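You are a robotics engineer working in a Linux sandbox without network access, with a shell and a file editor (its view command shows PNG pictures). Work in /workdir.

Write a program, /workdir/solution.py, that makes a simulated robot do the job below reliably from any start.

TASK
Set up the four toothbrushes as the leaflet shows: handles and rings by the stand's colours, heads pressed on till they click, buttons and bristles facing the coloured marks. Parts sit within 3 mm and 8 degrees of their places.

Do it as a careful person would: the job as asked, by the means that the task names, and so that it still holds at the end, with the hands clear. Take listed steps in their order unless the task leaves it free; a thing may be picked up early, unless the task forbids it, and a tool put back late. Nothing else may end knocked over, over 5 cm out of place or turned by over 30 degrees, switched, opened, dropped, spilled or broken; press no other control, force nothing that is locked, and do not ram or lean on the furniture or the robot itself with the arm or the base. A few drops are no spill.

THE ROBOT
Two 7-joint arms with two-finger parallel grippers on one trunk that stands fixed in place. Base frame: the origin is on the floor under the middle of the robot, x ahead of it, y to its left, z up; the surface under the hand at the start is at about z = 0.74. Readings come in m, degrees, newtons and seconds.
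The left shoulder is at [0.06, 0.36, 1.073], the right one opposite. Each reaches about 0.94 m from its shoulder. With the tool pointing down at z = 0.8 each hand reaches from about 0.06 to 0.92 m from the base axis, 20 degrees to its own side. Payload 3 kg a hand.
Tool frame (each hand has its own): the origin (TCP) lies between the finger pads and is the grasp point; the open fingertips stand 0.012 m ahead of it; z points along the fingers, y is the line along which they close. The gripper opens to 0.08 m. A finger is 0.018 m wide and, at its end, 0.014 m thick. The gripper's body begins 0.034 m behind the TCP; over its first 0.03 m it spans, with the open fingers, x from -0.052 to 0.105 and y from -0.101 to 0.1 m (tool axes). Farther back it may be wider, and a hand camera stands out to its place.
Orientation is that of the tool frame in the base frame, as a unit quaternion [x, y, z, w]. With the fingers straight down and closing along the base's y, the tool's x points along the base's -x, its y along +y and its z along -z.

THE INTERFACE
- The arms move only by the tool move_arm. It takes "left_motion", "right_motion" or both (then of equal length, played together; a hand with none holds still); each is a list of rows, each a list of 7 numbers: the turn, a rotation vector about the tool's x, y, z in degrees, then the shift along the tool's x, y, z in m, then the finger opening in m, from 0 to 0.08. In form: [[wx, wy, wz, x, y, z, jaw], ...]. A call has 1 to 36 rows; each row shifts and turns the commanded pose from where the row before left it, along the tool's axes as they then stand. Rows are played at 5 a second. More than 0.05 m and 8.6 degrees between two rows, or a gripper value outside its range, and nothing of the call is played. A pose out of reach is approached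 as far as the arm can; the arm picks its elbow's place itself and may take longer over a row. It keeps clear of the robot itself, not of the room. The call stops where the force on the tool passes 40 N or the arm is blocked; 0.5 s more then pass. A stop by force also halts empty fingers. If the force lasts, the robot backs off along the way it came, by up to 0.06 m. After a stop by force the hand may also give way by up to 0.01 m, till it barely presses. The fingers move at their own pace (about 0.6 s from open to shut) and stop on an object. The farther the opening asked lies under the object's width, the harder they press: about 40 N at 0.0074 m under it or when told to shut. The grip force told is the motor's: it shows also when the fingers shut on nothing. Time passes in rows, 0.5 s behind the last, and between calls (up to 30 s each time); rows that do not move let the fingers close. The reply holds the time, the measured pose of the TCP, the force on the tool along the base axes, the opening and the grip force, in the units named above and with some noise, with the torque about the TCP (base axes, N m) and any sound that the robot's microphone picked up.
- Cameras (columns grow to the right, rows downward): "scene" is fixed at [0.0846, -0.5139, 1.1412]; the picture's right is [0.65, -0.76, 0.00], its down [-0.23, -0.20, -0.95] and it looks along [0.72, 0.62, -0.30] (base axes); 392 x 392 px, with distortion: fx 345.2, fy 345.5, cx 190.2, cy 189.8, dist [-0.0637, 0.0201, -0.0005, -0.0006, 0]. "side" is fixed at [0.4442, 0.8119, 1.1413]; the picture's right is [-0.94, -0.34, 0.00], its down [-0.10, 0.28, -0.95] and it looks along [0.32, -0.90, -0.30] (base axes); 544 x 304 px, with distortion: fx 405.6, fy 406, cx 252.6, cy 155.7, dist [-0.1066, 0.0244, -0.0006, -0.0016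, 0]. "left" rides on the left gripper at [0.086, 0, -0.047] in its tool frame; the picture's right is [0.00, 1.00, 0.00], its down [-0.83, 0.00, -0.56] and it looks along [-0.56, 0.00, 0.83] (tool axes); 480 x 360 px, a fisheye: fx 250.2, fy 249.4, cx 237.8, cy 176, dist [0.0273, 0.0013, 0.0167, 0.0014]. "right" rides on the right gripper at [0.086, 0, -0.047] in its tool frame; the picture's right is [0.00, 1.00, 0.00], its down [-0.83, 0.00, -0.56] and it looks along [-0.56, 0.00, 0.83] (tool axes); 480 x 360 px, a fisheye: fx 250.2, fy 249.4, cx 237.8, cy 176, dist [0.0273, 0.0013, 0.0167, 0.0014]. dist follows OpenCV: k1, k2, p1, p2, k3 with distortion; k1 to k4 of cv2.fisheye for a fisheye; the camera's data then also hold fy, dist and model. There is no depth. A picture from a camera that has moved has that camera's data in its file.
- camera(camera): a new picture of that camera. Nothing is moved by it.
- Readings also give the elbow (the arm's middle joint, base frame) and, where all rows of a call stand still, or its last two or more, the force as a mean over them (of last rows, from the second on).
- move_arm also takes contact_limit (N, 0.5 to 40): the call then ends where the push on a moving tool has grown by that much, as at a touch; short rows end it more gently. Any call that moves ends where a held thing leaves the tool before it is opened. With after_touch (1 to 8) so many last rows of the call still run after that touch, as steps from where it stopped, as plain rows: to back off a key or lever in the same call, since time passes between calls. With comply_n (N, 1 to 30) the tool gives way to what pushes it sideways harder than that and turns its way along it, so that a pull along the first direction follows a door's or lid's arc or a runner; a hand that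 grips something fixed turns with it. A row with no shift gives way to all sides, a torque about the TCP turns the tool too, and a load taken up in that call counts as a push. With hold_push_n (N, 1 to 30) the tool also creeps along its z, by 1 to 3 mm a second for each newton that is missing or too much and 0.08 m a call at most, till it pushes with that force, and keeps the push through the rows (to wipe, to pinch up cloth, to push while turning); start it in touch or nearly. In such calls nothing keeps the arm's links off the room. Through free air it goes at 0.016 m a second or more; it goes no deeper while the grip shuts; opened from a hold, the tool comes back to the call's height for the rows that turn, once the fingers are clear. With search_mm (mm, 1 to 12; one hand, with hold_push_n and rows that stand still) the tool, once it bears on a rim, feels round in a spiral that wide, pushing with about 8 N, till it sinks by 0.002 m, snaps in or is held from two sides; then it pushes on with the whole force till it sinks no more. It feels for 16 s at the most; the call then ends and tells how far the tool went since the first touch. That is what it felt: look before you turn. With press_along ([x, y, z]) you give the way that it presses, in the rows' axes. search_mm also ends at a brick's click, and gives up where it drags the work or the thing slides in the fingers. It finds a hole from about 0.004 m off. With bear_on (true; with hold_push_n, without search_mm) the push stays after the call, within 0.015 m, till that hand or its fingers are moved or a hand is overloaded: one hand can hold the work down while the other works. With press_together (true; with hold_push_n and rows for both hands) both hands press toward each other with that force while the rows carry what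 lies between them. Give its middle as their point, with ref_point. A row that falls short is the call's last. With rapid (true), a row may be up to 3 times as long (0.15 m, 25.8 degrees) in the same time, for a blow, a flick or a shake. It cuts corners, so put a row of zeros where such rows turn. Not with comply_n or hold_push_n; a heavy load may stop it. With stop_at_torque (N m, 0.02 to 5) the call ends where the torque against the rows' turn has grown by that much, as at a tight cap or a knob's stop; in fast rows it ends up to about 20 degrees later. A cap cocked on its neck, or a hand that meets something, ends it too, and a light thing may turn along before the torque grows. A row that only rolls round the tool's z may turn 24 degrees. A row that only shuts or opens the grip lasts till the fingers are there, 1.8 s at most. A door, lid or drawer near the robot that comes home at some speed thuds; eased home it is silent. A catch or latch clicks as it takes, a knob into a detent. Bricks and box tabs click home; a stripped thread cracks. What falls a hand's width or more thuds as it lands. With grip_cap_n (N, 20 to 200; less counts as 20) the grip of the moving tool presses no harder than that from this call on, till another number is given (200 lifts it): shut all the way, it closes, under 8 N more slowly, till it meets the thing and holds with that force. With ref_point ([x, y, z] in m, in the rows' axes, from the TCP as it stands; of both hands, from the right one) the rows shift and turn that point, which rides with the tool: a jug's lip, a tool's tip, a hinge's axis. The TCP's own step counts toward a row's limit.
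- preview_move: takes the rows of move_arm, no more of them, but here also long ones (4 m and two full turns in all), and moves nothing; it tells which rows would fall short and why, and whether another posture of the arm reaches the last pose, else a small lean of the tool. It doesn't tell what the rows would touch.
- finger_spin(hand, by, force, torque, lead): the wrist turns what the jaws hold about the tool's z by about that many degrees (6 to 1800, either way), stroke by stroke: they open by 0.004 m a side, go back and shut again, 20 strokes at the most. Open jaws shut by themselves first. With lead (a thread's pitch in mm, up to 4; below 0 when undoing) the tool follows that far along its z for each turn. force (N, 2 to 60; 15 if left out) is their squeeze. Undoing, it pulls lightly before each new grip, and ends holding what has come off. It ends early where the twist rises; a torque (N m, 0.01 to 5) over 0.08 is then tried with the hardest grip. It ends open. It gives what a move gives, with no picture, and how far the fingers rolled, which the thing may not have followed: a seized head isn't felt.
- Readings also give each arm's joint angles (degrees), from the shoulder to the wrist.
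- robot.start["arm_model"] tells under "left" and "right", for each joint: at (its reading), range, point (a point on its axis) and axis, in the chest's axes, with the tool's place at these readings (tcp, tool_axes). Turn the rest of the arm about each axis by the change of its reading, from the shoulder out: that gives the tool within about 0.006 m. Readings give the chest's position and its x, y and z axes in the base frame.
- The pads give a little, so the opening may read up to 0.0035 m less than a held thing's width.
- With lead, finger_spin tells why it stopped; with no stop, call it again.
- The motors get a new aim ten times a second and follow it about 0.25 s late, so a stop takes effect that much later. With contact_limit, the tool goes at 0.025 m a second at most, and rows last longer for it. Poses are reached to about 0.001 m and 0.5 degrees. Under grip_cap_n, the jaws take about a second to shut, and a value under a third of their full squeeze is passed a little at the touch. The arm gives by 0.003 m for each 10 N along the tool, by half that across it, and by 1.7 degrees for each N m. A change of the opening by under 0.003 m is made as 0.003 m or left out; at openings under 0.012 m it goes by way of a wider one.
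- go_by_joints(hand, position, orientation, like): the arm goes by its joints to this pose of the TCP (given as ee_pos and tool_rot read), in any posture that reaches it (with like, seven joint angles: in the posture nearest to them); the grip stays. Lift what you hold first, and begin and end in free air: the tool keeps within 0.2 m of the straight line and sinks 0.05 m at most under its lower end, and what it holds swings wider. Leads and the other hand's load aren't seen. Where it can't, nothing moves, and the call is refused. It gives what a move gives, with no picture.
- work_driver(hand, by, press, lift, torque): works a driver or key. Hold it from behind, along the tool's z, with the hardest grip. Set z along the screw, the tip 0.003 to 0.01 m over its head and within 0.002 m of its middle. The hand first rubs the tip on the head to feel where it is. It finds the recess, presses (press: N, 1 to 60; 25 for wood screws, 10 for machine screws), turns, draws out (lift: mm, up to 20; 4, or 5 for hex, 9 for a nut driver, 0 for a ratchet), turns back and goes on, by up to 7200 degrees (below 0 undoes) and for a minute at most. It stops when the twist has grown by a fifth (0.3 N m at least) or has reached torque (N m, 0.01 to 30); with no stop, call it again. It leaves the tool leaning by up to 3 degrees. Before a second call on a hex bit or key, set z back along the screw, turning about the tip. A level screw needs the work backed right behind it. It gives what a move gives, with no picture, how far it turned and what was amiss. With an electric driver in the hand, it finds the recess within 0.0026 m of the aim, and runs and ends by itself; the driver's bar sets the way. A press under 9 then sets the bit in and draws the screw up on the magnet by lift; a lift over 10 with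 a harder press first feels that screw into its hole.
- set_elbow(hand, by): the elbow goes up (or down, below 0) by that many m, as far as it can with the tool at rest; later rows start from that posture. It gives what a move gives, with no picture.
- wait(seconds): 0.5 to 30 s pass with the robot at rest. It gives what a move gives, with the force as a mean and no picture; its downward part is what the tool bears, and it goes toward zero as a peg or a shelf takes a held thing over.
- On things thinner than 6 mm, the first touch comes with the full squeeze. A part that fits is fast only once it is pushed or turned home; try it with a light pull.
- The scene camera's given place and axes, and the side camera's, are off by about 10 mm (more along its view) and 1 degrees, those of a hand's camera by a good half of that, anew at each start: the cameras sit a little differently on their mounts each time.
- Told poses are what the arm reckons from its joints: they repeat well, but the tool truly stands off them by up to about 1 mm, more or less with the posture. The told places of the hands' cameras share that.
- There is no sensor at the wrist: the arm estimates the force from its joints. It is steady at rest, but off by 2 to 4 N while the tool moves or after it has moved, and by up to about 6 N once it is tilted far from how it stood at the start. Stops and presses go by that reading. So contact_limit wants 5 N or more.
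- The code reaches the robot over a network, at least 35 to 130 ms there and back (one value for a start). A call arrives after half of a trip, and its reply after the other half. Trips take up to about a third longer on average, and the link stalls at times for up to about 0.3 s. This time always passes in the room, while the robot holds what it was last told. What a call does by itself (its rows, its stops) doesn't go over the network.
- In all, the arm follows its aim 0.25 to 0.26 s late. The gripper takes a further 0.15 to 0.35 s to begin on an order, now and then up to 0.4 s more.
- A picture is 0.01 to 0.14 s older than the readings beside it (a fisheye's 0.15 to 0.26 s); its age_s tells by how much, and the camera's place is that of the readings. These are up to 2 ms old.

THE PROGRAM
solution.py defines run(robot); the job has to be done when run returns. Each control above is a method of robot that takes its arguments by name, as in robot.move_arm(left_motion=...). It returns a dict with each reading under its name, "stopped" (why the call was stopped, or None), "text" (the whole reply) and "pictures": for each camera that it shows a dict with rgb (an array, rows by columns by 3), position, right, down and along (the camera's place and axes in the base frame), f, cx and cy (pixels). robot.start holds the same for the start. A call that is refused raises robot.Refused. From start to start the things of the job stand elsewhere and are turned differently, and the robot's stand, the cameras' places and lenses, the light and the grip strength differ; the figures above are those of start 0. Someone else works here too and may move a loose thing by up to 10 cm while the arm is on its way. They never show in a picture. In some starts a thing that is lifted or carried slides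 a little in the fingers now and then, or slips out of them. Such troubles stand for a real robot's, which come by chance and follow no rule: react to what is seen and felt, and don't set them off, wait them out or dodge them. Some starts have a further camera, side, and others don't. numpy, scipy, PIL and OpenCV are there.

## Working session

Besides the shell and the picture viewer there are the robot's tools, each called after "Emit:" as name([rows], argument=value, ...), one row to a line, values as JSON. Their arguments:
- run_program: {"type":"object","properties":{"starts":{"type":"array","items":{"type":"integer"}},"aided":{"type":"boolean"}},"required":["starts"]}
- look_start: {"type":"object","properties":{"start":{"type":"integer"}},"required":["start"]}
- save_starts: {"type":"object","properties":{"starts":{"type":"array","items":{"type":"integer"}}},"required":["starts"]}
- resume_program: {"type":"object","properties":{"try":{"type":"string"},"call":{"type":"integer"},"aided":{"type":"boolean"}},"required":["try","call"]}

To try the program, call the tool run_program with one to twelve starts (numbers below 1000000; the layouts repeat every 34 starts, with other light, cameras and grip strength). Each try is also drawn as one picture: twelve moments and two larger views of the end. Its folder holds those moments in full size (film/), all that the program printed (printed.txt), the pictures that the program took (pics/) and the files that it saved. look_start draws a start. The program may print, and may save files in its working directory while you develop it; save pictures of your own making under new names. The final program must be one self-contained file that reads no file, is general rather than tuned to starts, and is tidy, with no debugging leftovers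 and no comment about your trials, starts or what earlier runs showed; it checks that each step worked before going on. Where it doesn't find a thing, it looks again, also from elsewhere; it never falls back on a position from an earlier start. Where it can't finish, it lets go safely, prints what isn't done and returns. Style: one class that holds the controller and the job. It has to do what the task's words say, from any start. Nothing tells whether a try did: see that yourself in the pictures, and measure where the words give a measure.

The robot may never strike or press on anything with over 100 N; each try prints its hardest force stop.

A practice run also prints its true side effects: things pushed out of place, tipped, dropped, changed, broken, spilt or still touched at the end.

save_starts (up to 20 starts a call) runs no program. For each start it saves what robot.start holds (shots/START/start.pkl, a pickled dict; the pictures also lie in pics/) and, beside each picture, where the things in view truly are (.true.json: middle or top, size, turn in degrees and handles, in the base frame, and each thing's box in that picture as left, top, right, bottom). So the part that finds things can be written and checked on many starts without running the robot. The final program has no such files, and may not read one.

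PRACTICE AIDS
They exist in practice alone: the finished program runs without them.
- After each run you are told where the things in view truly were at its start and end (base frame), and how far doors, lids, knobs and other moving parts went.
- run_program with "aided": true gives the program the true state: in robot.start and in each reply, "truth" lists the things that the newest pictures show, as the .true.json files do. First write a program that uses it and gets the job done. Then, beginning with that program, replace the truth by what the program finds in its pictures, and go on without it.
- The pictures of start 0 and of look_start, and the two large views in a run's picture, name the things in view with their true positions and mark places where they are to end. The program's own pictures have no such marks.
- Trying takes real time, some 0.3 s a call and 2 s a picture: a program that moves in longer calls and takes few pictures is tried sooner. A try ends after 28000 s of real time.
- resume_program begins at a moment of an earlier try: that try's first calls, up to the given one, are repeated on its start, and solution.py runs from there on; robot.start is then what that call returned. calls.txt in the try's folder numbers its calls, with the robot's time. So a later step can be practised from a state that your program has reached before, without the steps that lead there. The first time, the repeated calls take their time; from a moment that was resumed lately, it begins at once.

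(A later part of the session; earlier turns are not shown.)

View /workdir/v1027.png

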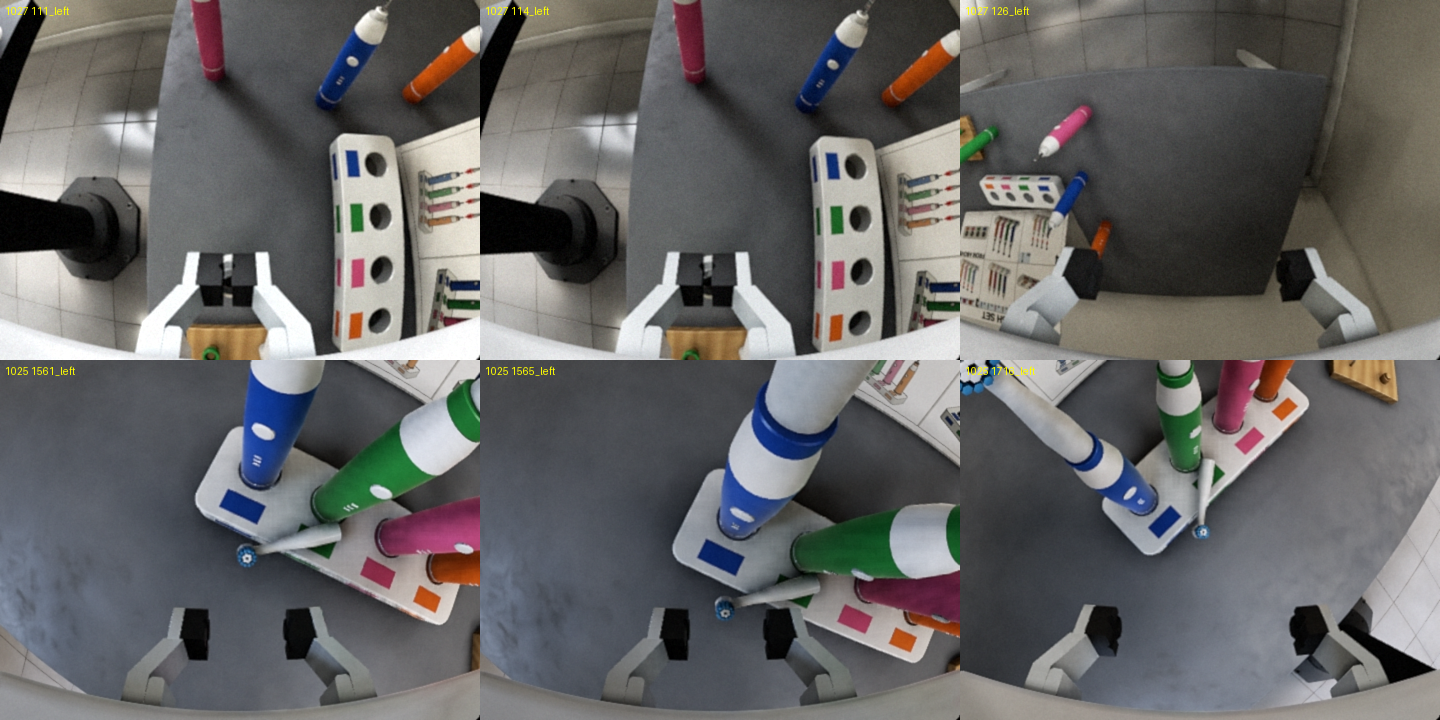

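```bash
cd /workdir && cmp solution.py old/final_v6.py && echo same && wc solution.py && python -c "import ast;ast.parse(open('solution.py').read());print('parses')" && grep -n "open(\|pickle\|truth\|imwrite\|np.save\|np.load\|imread" solution.py; grep -n "^class \|^def \|^import\|^from" solution.py; ls runs | tail -5
```

```text
same
 1765 11486 95663 solution.py
parses
2:from contextlib import suppress
3:from functools import lru_cache, partial
4:from itertools import chain, compress, permutations, product
5:from types import SimpleNamespace as Record
7:import cv2
8:import numpy as np
9:from scipy.optimize import least_squares
10:from scipy.spatial.transform import Rotation
108:class Trouble(Exception):
112:class NoWay(Trouble):
116:class Unseen(Trouble):
120:def unit(v):
124:def wrap(degrees):
128:def heading(v):
132:def on_table(point):
136:def yawed(degrees):
140:def tool_axes(azimuth, tilt):
146:def tip_drop(R):
151:def is_upright(part):
155:def label(part):
159:def paint_of(part):
163:def part_balls(kind, foot, axes):
173:def with_shadows(balls, spot):
180:def slab_balls(slab, radius, inset):
194:def make_view(picture, tcp, opening, mount):
220:def eye(view):
224:def project(view, points):
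232:def sample(image, pixels, smooth=cv2.INTER_LINEAR):
239:def showing_well(views, point, distance):
245:def open_sight(view, balls, subject):
271:def circle(radius, height, count=32):
278:def segment(a, b, count):
283:def flanks(profile, viewpoint):
300:def solids(kind, lift=0.0):
306:def showing(lines, kind, company, viewpoint):
319:def part_edges(kind, company, viewpoint):
330:def part_skin(kind, company, viewpoint):
336:def part_core(kind, skin):
342:def slab_edges(size, viewpoint, corner):
354:def stand_edges(viewpoint):
366:def leaflet_edges(_):
373:def pad_edges(opening, _):
381:def in_tool_axes(view):
385:def fit_mount(mount, sightings, top, axes):
413:def seen_edges(view, mask, model, origin, axes, floor):
424:def edge_offsets(view, pixels, normals, reach):
437:def fit_model(sights, model, origin, axes, freedom, pivot=None, floor=0.0):
480:def freedoms(shift=(0, 0, 0), turn=(0, 0, 0), axes=np.eye(3)):
486:def covers(slab, spots):
493:def share(sights, paint, points):
503:def layer(sights, paint, heights):
508:def peaks(shares, size, count):
515:def fit_stand(sights, stand, doubt):
529:def find_stand(sights):
550:def find_board(sights):
567:def find_leaflet(sights):
586:def settle(part, sights, spot, ground, props):
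623:def find_button(sights, foot):
642:class ToothbrushJob:
1764:def run(robot):
048_start1031
048_start1032
048_start1033
048_start1050
048_start1051
```

```bash
cd /workdir && sed -n 1,420p solution.py
```

```text
"""Sets up four toothbrushes in their stand: first the handles, then the rings, then the heads."""
from contextlib import suppress
from functools import lru_cache, partial
from itertools import chain, compress, permutations, product
from types import SimpleNamespace as Record

import cv2
import numpy as np
from scipy.optimize import least_squares
from scipy.spatial.transform import Rotation

HANDS = ("left", "right")
COLOURS = ("blue", "green", "pink", "orange")
UP = np.array([0.0, 0.0, 1.0])
TABLE = 0.74

# The stand has its origin in the middle of its top; its x points from the wells to the marks.
STAND_SIZE = np.array([0.076, 0.244, 0.030])
STAND_PLACES = (np.arange(4) - 1.5) * 0.058
WELL_X, WELL_DEPTH = -0.008, 0.022
MARK_X, MARK_SIZE = 0.022, (0.0148, 0.0298)
BOARD_SIZE = np.array([0.11, 0.2, 0.014])
PEGS = np.array(list(product((-.028, .028), (-.075, -.025, .025, .075), [.010])))
LEAFLET_SIZE, LEAFLET_LEAN = np.array([0.297, 0.42, 0.002]), 28

# A part has its origin in the middle of its foot, z along it and x toward its button or bristles.
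#   profile, rims, painted, white: (height, radius) pairs of its outline, its round edges and its skin
#   paint_heights: where its colour is     sight: the distance up to which it can be measured
#   grasps: (tool's tilt, TCP's height, extra cost) while it stands     holds: heights to take it by otherwise
#   width: between the pads                opening: of the fingers when they come and go
#   seat: height of its foot on a handle   depth: how far it is lifted to come off its place
#   mouth, inside: the heights over the end of its way at which it enters and at which it is surely in
KINDS = {
    "handle": Record(
        profile=[(0, .0137), (.06, .0142), (.1284, .0127), (.139, .0112), (.1485, .0085), (.1486, .0051),
                 (.155, .0051), (.1563, .004), (.1564, .002), (.175, .002)],
        rims=[(0, .0137), (.1284, .0127), (.1485, .0085), (.1486, .0051), (.1563, .004), (.175, .002)], bore=0,
        painted=[(.006, .0137), (.035, .014), (.06, .0142), (.085, .0137), (.122, .013)],
        white=[(.134, .012), (.144, .01)], paint_heights=[.025, .064, .103], sight=.55,
        grasps=[(20, .145, 2), (30, .141, 1), (40, .140, .7), (40, .133, 0), (50, .132, .2)],
        holds=[.015, .035, .055, .075, .122, .134],
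        length=.175, width=.025, opening=.044, seat=0, depth=.022, mouth=.022, inside=.008),
    "ring": Record(
        profile=[(0, .0083), (.008, .0084)],
        rims=[(0, .0082), (0, .0056), (.008, .0084), (.008, .0056)], bore=.0056,
        painted=[(0, .007), (.004, .0084), (.008, .007), (.002, .0056), (.006, .0056)],
        white=[], paint_heights=[.006], sight=.3,
        grasps=[(20, .010, .3), (30, .011, 0), (40, .011, 0), (25, .0156, 2), (38, .016, 2)],
        holds=[.004],
        length=.008, width=.017, opening=.032, seat=.148, depth=.027, mouth=.006, inside=.002),
    "head": Record(
        profile=[(0, .007), (.012, .007), (.025, .0062), (.04, .0042), (.05, .0033), (.062, .0033)],
        rims=[(0, .007)], bore=0,
        painted=[], white=[(.003, .007), (.015, .007), (.03, .005), (.045, .003), (.058, .003)],
        paint_heights=[.066], sight=.3,
        grasps=[(20, .051, .2), (30, .051, 0), (40, .051, .1)],
        holds=[.008, .02, .035, .049],
        length=.0726, width=.008, opening=.034, seat=.156, depth=.019, mouth=.019, inside=.0158),
}
BUTTON_HEIGHT, BUTTON_X, BUTTON_RADIUS = 0.1015, 0.0139, 0.0055
DISC_HEIGHT = 0.066
DISC = Record(profile=[(-.0033, .005), (-.0013, .0066), (.003, .0066), (.0031, .0058), (.0103, .0058)],
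              rims=[(-.0033, .005), (.003, .0066), (.0103, .0058)], bore=0,
              painted=[(.0068, .0058), (.0103, .0045)], white=[])

# The gripper as boxes in the tool's axes (x, |y| and z ranges); a finger's y counts from its pad.
FINGER_BOXES = np.array([[(-.009, .009), (0, .014), (-.012, .012)],
                         [(-.011, .011), (0, .026), (-.034, -.012)]])
BODY_BOXES = np.array([[(-.022, .022), (-.104, .104), (-.045, -.034)],
                       [(-.032, .032), (-.104, .104), (-.100, -.040)],
                       [(-.052, -.03), (-.017, .017), (-.080, -.043)],
                       [(.066, .098), (-.022, .022), (-.075, -.044)],
                       [(.066, .108), (-.022, .022), (-.085, -.057)],
                       [(.030, .088), (-.012, .012), (-.095, -.060)],
                       [(-.045, .045), (-.090, .090), (-.135, -.100)]])
FINGER_CORNERS, BODY_CORNERS = (np.array([corner for box in boxes for corner in product(*box)])
                                for boxes in (FINGER_BOXES, BODY_BOXES))
CAMERA_PLACE = np.array([0.086, 0.0, -0.047])
CAMERA_AXES = np.array([[0, 1, 0], [-0.82708, 0, -0.56208], [-0.56208, 0, 0.82708]])

# The spots of the table at which things are searched for.
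CELL = 0.003
GRID = np.stack(np.meshgrid(np.arange(.44, 1.14, CELL), np.arange(-.7, .8, CELL), [0], indexing="ij"), -1)[:, :, 0]

# Stances of the left hand for pictures; those of the right hand mirror them. An azimuth near 180 makes the
# camera look ahead. Overviews are (x, y, z, azimuth, tilt), the others (distance, azimuth, tilt).
OVERVIEWS = [[(.55, .42, 1.1, 180, 0), (.55, .1, 1.1, 180, 0), (.72, .33, 1.08, 0, 35)],
             [(.62, .58, 1.1, 140, 0), (.68, .25, 1.08, 180, -10), (.64, -.02, 1.1, 210, 0),
              (.84, .4, 1.1, 10, 10), (.82, .1, 1.1, 0, 10)]]
STAND_VIEWS = [[(.45, -20, 42), (.32, -35, 40), (.32, 10, 42), (.31, -15, 22)],
               [(.4, 5, 30), (.33, -30, 25), (.33, 25, 35)]]
CLOSE_VIEWS = [(.22, -5, 44), (.22, 5, 14), (.22, -45, 36), (.22, 45, 36), (.22, 170, 0),
               (.27, -20, 35), (.27, 10, 10), (.27, 130, 0), (.27, 230, 0)]
ROUND_VIEWS = [(.26, 130, 0), (.26, 230, 0), (.26, 0, 0)]
SLANT_VIEWS = [(.21, 130, 0), (.21, 230, 0), (.21, 0, 5)]
FRONT_VIEWS = [(.24, 150, -12), (.24, 205, -12), (.26, 180, 0), (.26, 140, 0)]

TRIAL_OFFSETS = 0.001 * np.array([[0, 0, 0], [0, 0, 0], [1, 0, 0], [-1, 0, 0], [0, 1, 0], [0, -1, 0]])
AZIMUTH_STEP = 5
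AZIMUTHS = np.arange(-90, 91, AZIMUTH_STEP)
TURNS = 360 // AZIMUTH_STEP
ODD_TILTS = (-45, -30, -15, 0, 20, 35, 45, 50, 58)
REGRASP_COST = 2.0
NO_FIT = Record(support=0, score=0)
MOST_SETBACKS, MOST_TROUBLES, MOST_MOVES = 14, 28, 90


class Trouble(Exception):
    """A step did not go as planned."""


class NoWay(Trouble):
    """An arm cannot get to a pose."""


class Unseen(Trouble):
    """A held part does not show where it should."""


def unit(v):
    return v / (np.linalg.norm(v, axis=-1, keepdims=True) + 1e-12)


def wrap(degrees):
    return (degrees + 180) % 360 - 180


def heading(v):
    return np.degrees(np.arctan2(v[..., 1], v[..., 0]))


def on_table(point):
    return np.r_[point[:2], TABLE]


def yawed(degrees):
    return Rotation.from_euler("z", degrees, degrees=True).as_matrix()


def tool_axes(azimuth, tilt):
    """Fingers down and leaning toward the azimuth, with the camera on top."""
    angles = np.stack(np.broadcast_arrays(azimuth, 180 - np.asarray(tilt)), -1)
    return Rotation.from_euler("ZY", angles, degrees=True).as_matrix() * [-1, -1, 1]


def tip_drop(R):
    """How far the fingertips reach below the TCP."""
    return 0.012 * np.abs(R[..., 2, 2]) + 0.009 * np.abs(R[..., 2, 0])


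def is_upright(part):
    return part.axes[2, 2] > 0.9


def label(part):
    return f"head for the {part.colour} handle" if part.kind == "head" else f"{part.colour} {part.kind}"


def paint_of(part):
    return "bristles" if part.kind == "head" else part.colour


def part_balls(kind, foot, axes):
    """Balls (x, y, z, radius) that together fill a part."""
    heights, radii = np.transpose(KINDS[kind].profile)
    h = np.linspace(radii[0] / 2, heights[-1] - min(radii[-1], .004), 1 + int(heights[-1] / .009))
    balls = np.c_[foot + h[:, None] * axes[:, 2], np.interp(h, heights, radii)]
    if kind == "head":
        balls = np.r_[balls, [[*(foot + axes @ [x, 0, DISC_HEIGHT]), .0068] for x in (.001, .004)]]
    return balls


def with_shadows(balls, spot):
    """Adds the room under the slim, high balls near a spot, since fingers cannot get there from above."""
    offsets = balls[:, :3] - spot
    slim = balls[(balls[:, 3] < 0.008) & (offsets[:, 2] > 0.045) & (np.linalg.norm(offsets, axis=1) < 0.12)]
    return np.concatenate([balls] + [slim + [0, 0, -drop, 0.0015] for drop in np.arange(0.006, 0.075, 0.006)])


def slab_balls(slab, radius, inset):
    """Balls that lie just under the top of a box, given by the middle of its top, its axes and its size."""
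    x, y = np.meshgrid(*[np.linspace(-1, 1, 1 + int(0.8 * s / radius)) * (s / 2 - inset) for s in slab.size[:2]])
    local = np.c_[x.ravel(), y.ravel(), np.full(x.size, -radius - 0.002)]
    return np.c_[slab.top + local @ slab.axes.T, np.full(x.size, radius)]


# ---------------------------------------------------------------------- pictures and models

# Each paint as (hue, half its range, least saturation, most saturation).
PAINTS = {"blue": (228, 15, .45, 2), "green": (120, 42, .4, 2), "pink": (340, 18, .36, 2),
          "orange": (17, 11, .42, 2), "bristles": (202, 11, .3, 2), "wood": (34, 9, .33, .72)}


def make_view(picture, tcp, opening, mount):
    """A hand camera's picture with its pose, its paints and the directions of its edges."""
    image = cv2.GaussianBlur(picture["rgb"].astype(np.float32), (0, 0), 0.6)
    tint = np.log(image[::3, ::3].reshape(-1, 3) + 3)
    tint -= tint.mean(1, keepdims=True)
    tinge = np.abs(tint).max(1)
    image /= np.exp(np.median(tint[tinge <= max(0.2, np.percentile(tinge, 5))], 0))
    hue, saturation, value = cv2.split(cv2.cvtColor(image, cv2.COLOR_RGB2HSV))
    saturation *= value / (value + 3)
    paints = {name: np.clip((half - np.abs(wrap(hue - middle))) / 4 + 0.5, 0, 1)
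              * np.clip(np.minimum(saturation - least, most - saturation) / 0.1 + 0.5, 0, 1)
              for name, (middle, half, least, most) in PAINTS.items()}
    grey = image.min(2) + 3
    paints["light"] = np.minimum(grey / np.percentile(grey, 97), 1)
    paints["white"] = np.clip((grey / cv2.GaussianBlur(grey, (0, 0), 10) - 1.05) / 0.4, 0, 1) * (saturation < 0.3)
    dx, dy = (cv2.Sobel(image, cv2.CV_32F, *order, scale=1 / 8) for order in ((1, 0), (0, 1)))
    xx, yy, xy = (dx * dx).sum(2), (dy * dy).sum(2), (dx * dy).sum(2)
    faint = 3 + 0.06 * value
    grain = np.dstack([xx - yy, 2 * xy]) / (xx + yy + faint ** 2)[..., None]
    axes = np.array([picture["right"], picture["down"], picture["along"]])
    return Record(image=image, paints=paints, grain=grain, faint=faint, pale=1 - saturation, opening=opening,
                  p=np.array(tcp), R=Rotation.from_matrix(axes.T @ CAMERA_AXES).as_matrix(), mount=mount,
                  focal=np.array([picture["f"], picture["fy"]]), centre=np.array([picture["cx"], picture["cy"]]),
                  bend=np.r_[picture["dist"][::-1], 1])


def eye(view):
    return view.p + view.R @ (CAMERA_PLACE + view.mount[:3])


def project(view, points):
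    axes = Rotation.from_rotvec(view.mount[3:]).as_matrix() @ CAMERA_AXES @ view.R.T
    local = (points - eye(view)) @ axes.T
    off = np.hypot(local[..., 0], local[..., 1]) + 1e-12
    angle = np.minimum(np.arctan2(off, local[..., 2]), 1.3)
    return view.centre + view.focal * local[..., :2] * (angle * np.polyval(view.bend, angle ** 2) / off)[..., None]


def sample(image, pixels, smooth=cv2.INTER_LINEAR):
    if not pixels.size:
        return np.zeros(pixels.shape[:-1] + image.shape[2:])
    flat = pixels.reshape(-1, pixels.shape[-2], 2).astype(np.float32)
    return cv2.remap(image, flat, None, smooth).reshape(pixels.shape[:-1] + image.shape[2:])


def showing_well(views, point, distance):
    """The views that show a point from no more than this distance."""
    return [view for view in views if np.linalg.norm(eye(view) - point) < distance
            and np.all(np.abs(project(view, point) - view.centre) < view.centre + 10)]


def open_sight(view, balls, subject):
    """The part of a picture in which neither the gripper nor any of the balls hides the subject's balls."""
    def draw(chosen, margin, value):
        distances = np.maximum(np.linalg.norm(chosen[:, :3] - eye(view), axis=1) - chosen[:, 3], 0.005)
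        radii = view.focal[0] * 1.08 * chosen[:, 3] / distances
        for pixel, radius in zip(project(view, chosen[:, :3]).round().astype(int).tolist(), radii):
            cv2.circle(mask, pixel, int(radius + margin), value, -1)

    mask = np.ones(view.faint.shape, np.uint8)
    half = view.opening / 2
    for side in (-1, 1):
        for x, outline in ((.0095, [(half, .013), (half + .015, .013), (half + .016, -.008), (half, -.008)]),
                           (.011, [(half + .006, -.006), (half + .016, 0), (half + .036, -.03), (half + .016, -.03)])):
            corners = np.array([(front, side * y, z) for front in (-x, x) for y, z in outline])
            pixels = project(view, view.p + corners @ view.R.T).round().astype(np.int32)
            cv2.fillConvexPoly(mask, cv2.convexHull(pixels), 0)
    palm = project(view, view.p + np.linspace([.026, -.11, -.0325], [.026, .11, -.0325], 15) @ view.R.T)
    cv2.fillPoly(mask, [np.r_[palm, palm[::-1] + [0, len(mask)]].round().astype(np.int32)], 0)
    local = (subject[:, :3] - view.p) @ view.R
    draw(subject[(local[:, 0] > 0.002) & (local[:, 2] < -0.004)], 6, 1)
    depth = np.linalg.norm(subject[:, :3] - eye(view), axis=1).max() if len(subject) else np.inf
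    draw(balls[np.linalg.norm(balls[:, :3] - eye(view), axis=1) < depth], 1.5, 0)
    mask = np.pad(mask[4:-4, 4:-4], 4)
    return cv2.erode(mask, np.ones((3, 3), np.uint8)).astype(np.float32)


def circle(radius, height, count=32):
    """Points round the z axis, each with the step to the next."""
    angle = np.arange(count) * 2 * np.pi / count
    x, y = radius * np.cos(angle), radius * np.sin(angle)
    return np.c_[x, y, np.full(count, height), np.c_[-y, x, np.zeros(count)] * 2 * np.pi / count]


def segment(a, b, count):
    step = (np.array(b) - a) / count
    return np.c_[a + (np.arange(count)[:, None] + 0.5) * step, np.tile(step, (count, 1))]


def flanks(profile, viewpoint):
    """The two lines along which a body of revolution is seen edge on."""
    heights, radii = np.transpose(profile)
    step = max(heights[-1] - heights[0], 0.03) / 70
    h = np.arange(heights[0] + step / 2, heights[-1], step)
    r = np.interp(h, heights, radii)
    slope = (np.interp(h + step / 2, heights, radii) - np.interp(h - step / 2, heights, radii)) / step
    cosine = (r + slope * (viewpoint[2] - h)) / (np.hypot(*viewpoint[:2]) + 1e-9)
    h, r, slope, cosine = (v[np.abs(cosine) < 1] for v in (h, r, slope, cosine))
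    lines = []
    for side in (-1, 1):
        angle = np.arctan2(viewpoint[1], viewpoint[0]) + side * np.arccos(cosine)
        x, y = np.cos(angle), np.sin(angle)
        lines.append(np.c_[r * x, r * y, h, step * np.c_[slope * x, slope * y, np.ones_like(h)]])
    return np.concatenate(lines)


def solids(kind, lift=0.0):
    """The bodies of revolution that make up a part, each with its origin and its axes."""
    bodies = [(KINDS[kind], lift * UP, np.eye(3))]
    return bodies + [(DISC, (lift + DISC_HEIGHT) * UP, np.roll(np.eye(3), -1, 1))] * (kind == "head")


def showing(lines, kind, company, viewpoint):
    """Those points of a part that are hidden neither by itself nor by the rest of its toothbrush."""
    rays = lines[:, None, :3] + unit(viewpoint - lines[:, :3])[:, None] * np.geomspace(.0008, .18, 50)[:, None]
    hidden = np.zeros(len(lines), bool)
    for other in (kind, *company):
        for body, origin, axes in solids(other, KINDS[other].seat - KINDS[kind].seat):
            local = (rays - origin) @ axes
            radius = np.interp(local[..., 2], *np.transpose(body.profile), left=0, right=0)
            off = np.hypot(local[..., 0], local[..., 1])
            hidden |= ((off < radius - 0.0002) & (off > 1.03 * body.bore)).any(1)
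    return lines[~hidden]


def part_edges(kind, company, viewpoint):
    """The edges of a part that show from a viewpoint, all in the part's own axes."""
    edges = []
    for body, origin, axes in solids(kind):
        lines = [flanks(body.profile, (viewpoint - origin) @ axes)] + [circle(r, h) for h, r in body.rims]
        edges.append((np.concatenate(lines).reshape(-1, 2, 3) @ axes.T).reshape(-1, 6) + [*origin, 0, 0, 0])
    if kind == "handle" and viewpoint[0] > 0.3 * np.hypot(*viewpoint[:2]) + BUTTON_X:
        edges.append(circle(BUTTON_RADIUS, BUTTON_X, 20)[:, [2, 0, 1, 5, 3, 4]] + [0, 0, BUTTON_HEIGHT, 0, 0, 0])
    return showing(np.concatenate(edges), kind, company, viewpoint)


def part_skin(kind, company, viewpoint):
    """Points on the coloured skin of a part that show from a viewpoint."""
    points = [origin + circle(r, h, 16)[:, :3] @ axes.T for body, origin, axes in solids(kind) for h, r in body.painted]
    return showing(np.concatenate(points), kind, company, viewpoint)


def part_core(kind, skin):
    """Points a little under a part's painted or white skin."""
    return np.array([origin + axes @ point for body, origin, axes in solids(kind) for h, r in getattr(body, skin)
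                     for point in circle(0.7 * r, h, 4)[:, :3]]).reshape(-1, 3)


def slab_edges(size, viewpoint, corner):
    """The sides of a box's top that stand out against the table."""
    edges = []
    for axis, side in ((0, -1), (0, 1), (1, -1), (1, 1)):
        a = np.zeros(3)
        a[axis], a[1 - axis] = side * size[axis] / 2, corner - size[1 - axis] / 2
        if side * viewpoint[axis] > size[axis] / 2:
            a[2] = -size[2]
        edges.append(segment(a, a * np.where(np.arange(3) == 1 - axis, -1, 1), int(size[1 - axis] / 0.006)))
    return np.concatenate(edges)


def stand_edges(viewpoint):
    edges = slab_edges(STAND_SIZE, viewpoint, 0.016)
    edges = [edges[edges[:, 2] == 0]]
    x, y = np.array(MARK_SIZE) / 2
    for place in STAND_PLACES:
        middle = np.array([MARK_X, place, 0])
        for side in (-1, 1):
            edges.append(segment(middle + [side * x, 0.002 - y, 0], middle + [side * x, y - 0.002, 0], 9))
            edges.append(segment(middle + [0.002 - x, side * y, 0], middle + [x - 0.002, side * y, 0], 5))
    return np.concatenate(edges)


def leaflet_edges(_):
    """The leaflet's foot and sides, with the origin in the middle of its foot."""
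    end = np.array([0, LEAFLET_SIZE[1] / 2, 0])
    slope = LEAFLET_SIZE[0] * np.array([np.sin(np.radians(LEAFLET_LEAN)), 0, np.cos(np.radians(LEAFLET_LEAN))])
    return np.concatenate([segment(-end, end, 40), segment(end, end + slope, 25), segment(-end, slope - end, 25)])


def pad_edges(opening, _):
    """The borders of the two black finger pads, in the tool's axes."""
    lines = [((.0093, .0025, .0092), (.0093, .0083, .0092)), ((.0093, .0095, .007), (.0093, .0095, -.0035)),
             ((.006, .0089, -.0054), (-.008, .0089, -.0054)), ((-.0097, .0025, -.0054), (-.0097, .0083, -.0054))]
    return np.concatenate([segment(*(np.array(line) + [0, opening / 2, 0]) * [1, side, 1], 7)
                           for line in lines for side in (-1, 1)])


def in_tool_axes(view):
    return Record(**{**vars(view), "p": np.zeros(3), "R": np.eye(3)})


def fit_mount(mount, sightings, top, axes):
    """Finds how a camera sits on its mount, from the finger pads and from where the stand appears in each view."""
    marks = np.array([[x, y, 0] for x in (-.03, .03) for y in (-.1, 0, .1)])
    pixels = [project(view, seen.origin + marks @ seen.axes.T) for view, seen in sightings]
    own = [in_tool_axes(view) for view, _ in sightings]
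    tips, tip_pixels = np.array([[0, -.05, 0], [0, .05, 0]]), None

    def misfit(x):
        mount[:] = x[:6]
        errors = [x[:6] / 0.008, x[8:9] / 0.001, x[10:] / np.tile([.0004] * 3 + [.001] * 3, len(pixels))]
        for (view, _), seen, play in zip(sightings, pixels, x[10:].reshape(-1, 6)):
            points = marks @ (yawed(np.degrees(x[9])) @ axes).T + top + x[6:9]
            points += play[:3] + np.cross(play[3:], points - view.p)
            errors.append((project(view, points) - seen).ravel() / 0.15)
        if tip_pixels is not None:
            errors.append((project(own[0], tips) - tip_pixels).ravel() / 0.25)
        return np.concatenate(errors)

    x = least_squares(misfit, np.r_[mount, np.zeros(4 + 6 * len(pixels))], x_scale=0.001).x
    pads = fit_model([(view, np.ones_like(view.faint)) for view in own], partial(pad_edges, own[0].opening),
                     np.zeros(3), np.eye(3), freedoms((.0015, .0015, .0015), (.5, 0, .5)), floor=-1)
    if pads and pads.support > 0.5:
        tip_pixels = project(own[0], pads.origin + tips @ pads.axes.T)
        x = least_squares(misfit, x, x_scale=0.001).x
    mount[:] = x[:6]
    return top + x[6:9], yawed(np.degrees(x[9])) @ axes, (misfit(x) ** 2).sum()


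def seen_edges(view, mask, model, origin, axes, floor):
    """A model's visible edge points with their pixels, normals in the picture and weights."""
    edges = model((eye(view) - origin) @ axes)
    points, steps = origin + edges[:, :3] @ axes.T, edges[:, 3:] @ axes.T
    pixels = project(view, points)
    along = project(view, points + steps / 2) - project(view, points - steps / 2)
    weights = np.minimum(np.linalg.norm(along, axis=1) / 2.5, 1)
    keep = (sample(mask, pixels) > 0.99) & (points[:, 2] > floor)
```

```bash
cd /workdir && for d in runs/048_*; do echo "== $d"; cat $d/printed.txt; done; ls runs/048_start1025; python tidy.py
```

```text
== runs/048_start1024
All four toothbrushes are set up.
== runs/048_start1025
Looking again: the head for the blue handle has slipped out of the fingers.
Looking again: the head for the pink handle has slipped out of the fingers.
Looking again: the head for the pink handle is not to be seen or not to be reached.
Looking again: the head for the pink handle is not to be seen or not to be reached.
Looking again: the head for the pink handle is not where it was.
Looking again: the head for the pink handle is not to be seen or not to be reached.
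Looking again: the head for the pink handle is not to be seen or not to be reached.
Not done: head for the pink handle.
== runs/048_start1026
All four toothbrushes are set up.
== runs/048_start1027
Looking again: the arm was stopped on its way.
All four toothbrushes are set up.
== runs/048_start1028
All four toothbrushes are set up.
== runs/048_start1029
All four toothbrushes are set up.
== runs/048_start1030
All four toothbrushes are set up.
== runs/048_start1031
Looking again: the green handle has slipped out of the fingers.
All four toothbrushes are set up.
== runs/048_start1032
Looking again: the blue handle has slipped out of the fingers.
All four toothbrushes are set up.
== runs/048_start1033
All four toothbrushes are set up.
== runs/048_start1050
Looking again: the pink handle has slipped out of the fingers.
Looking again: the head for the green handle has slipped out of the fingers.
All four toothbrushes are set up.
== runs/048_start1051
All four toothbrushes are set up.
calls.txt
film
film.png
pics
printed.txt
solution.py
unused top: ['__init__']
attrs never read: {'white'}
```

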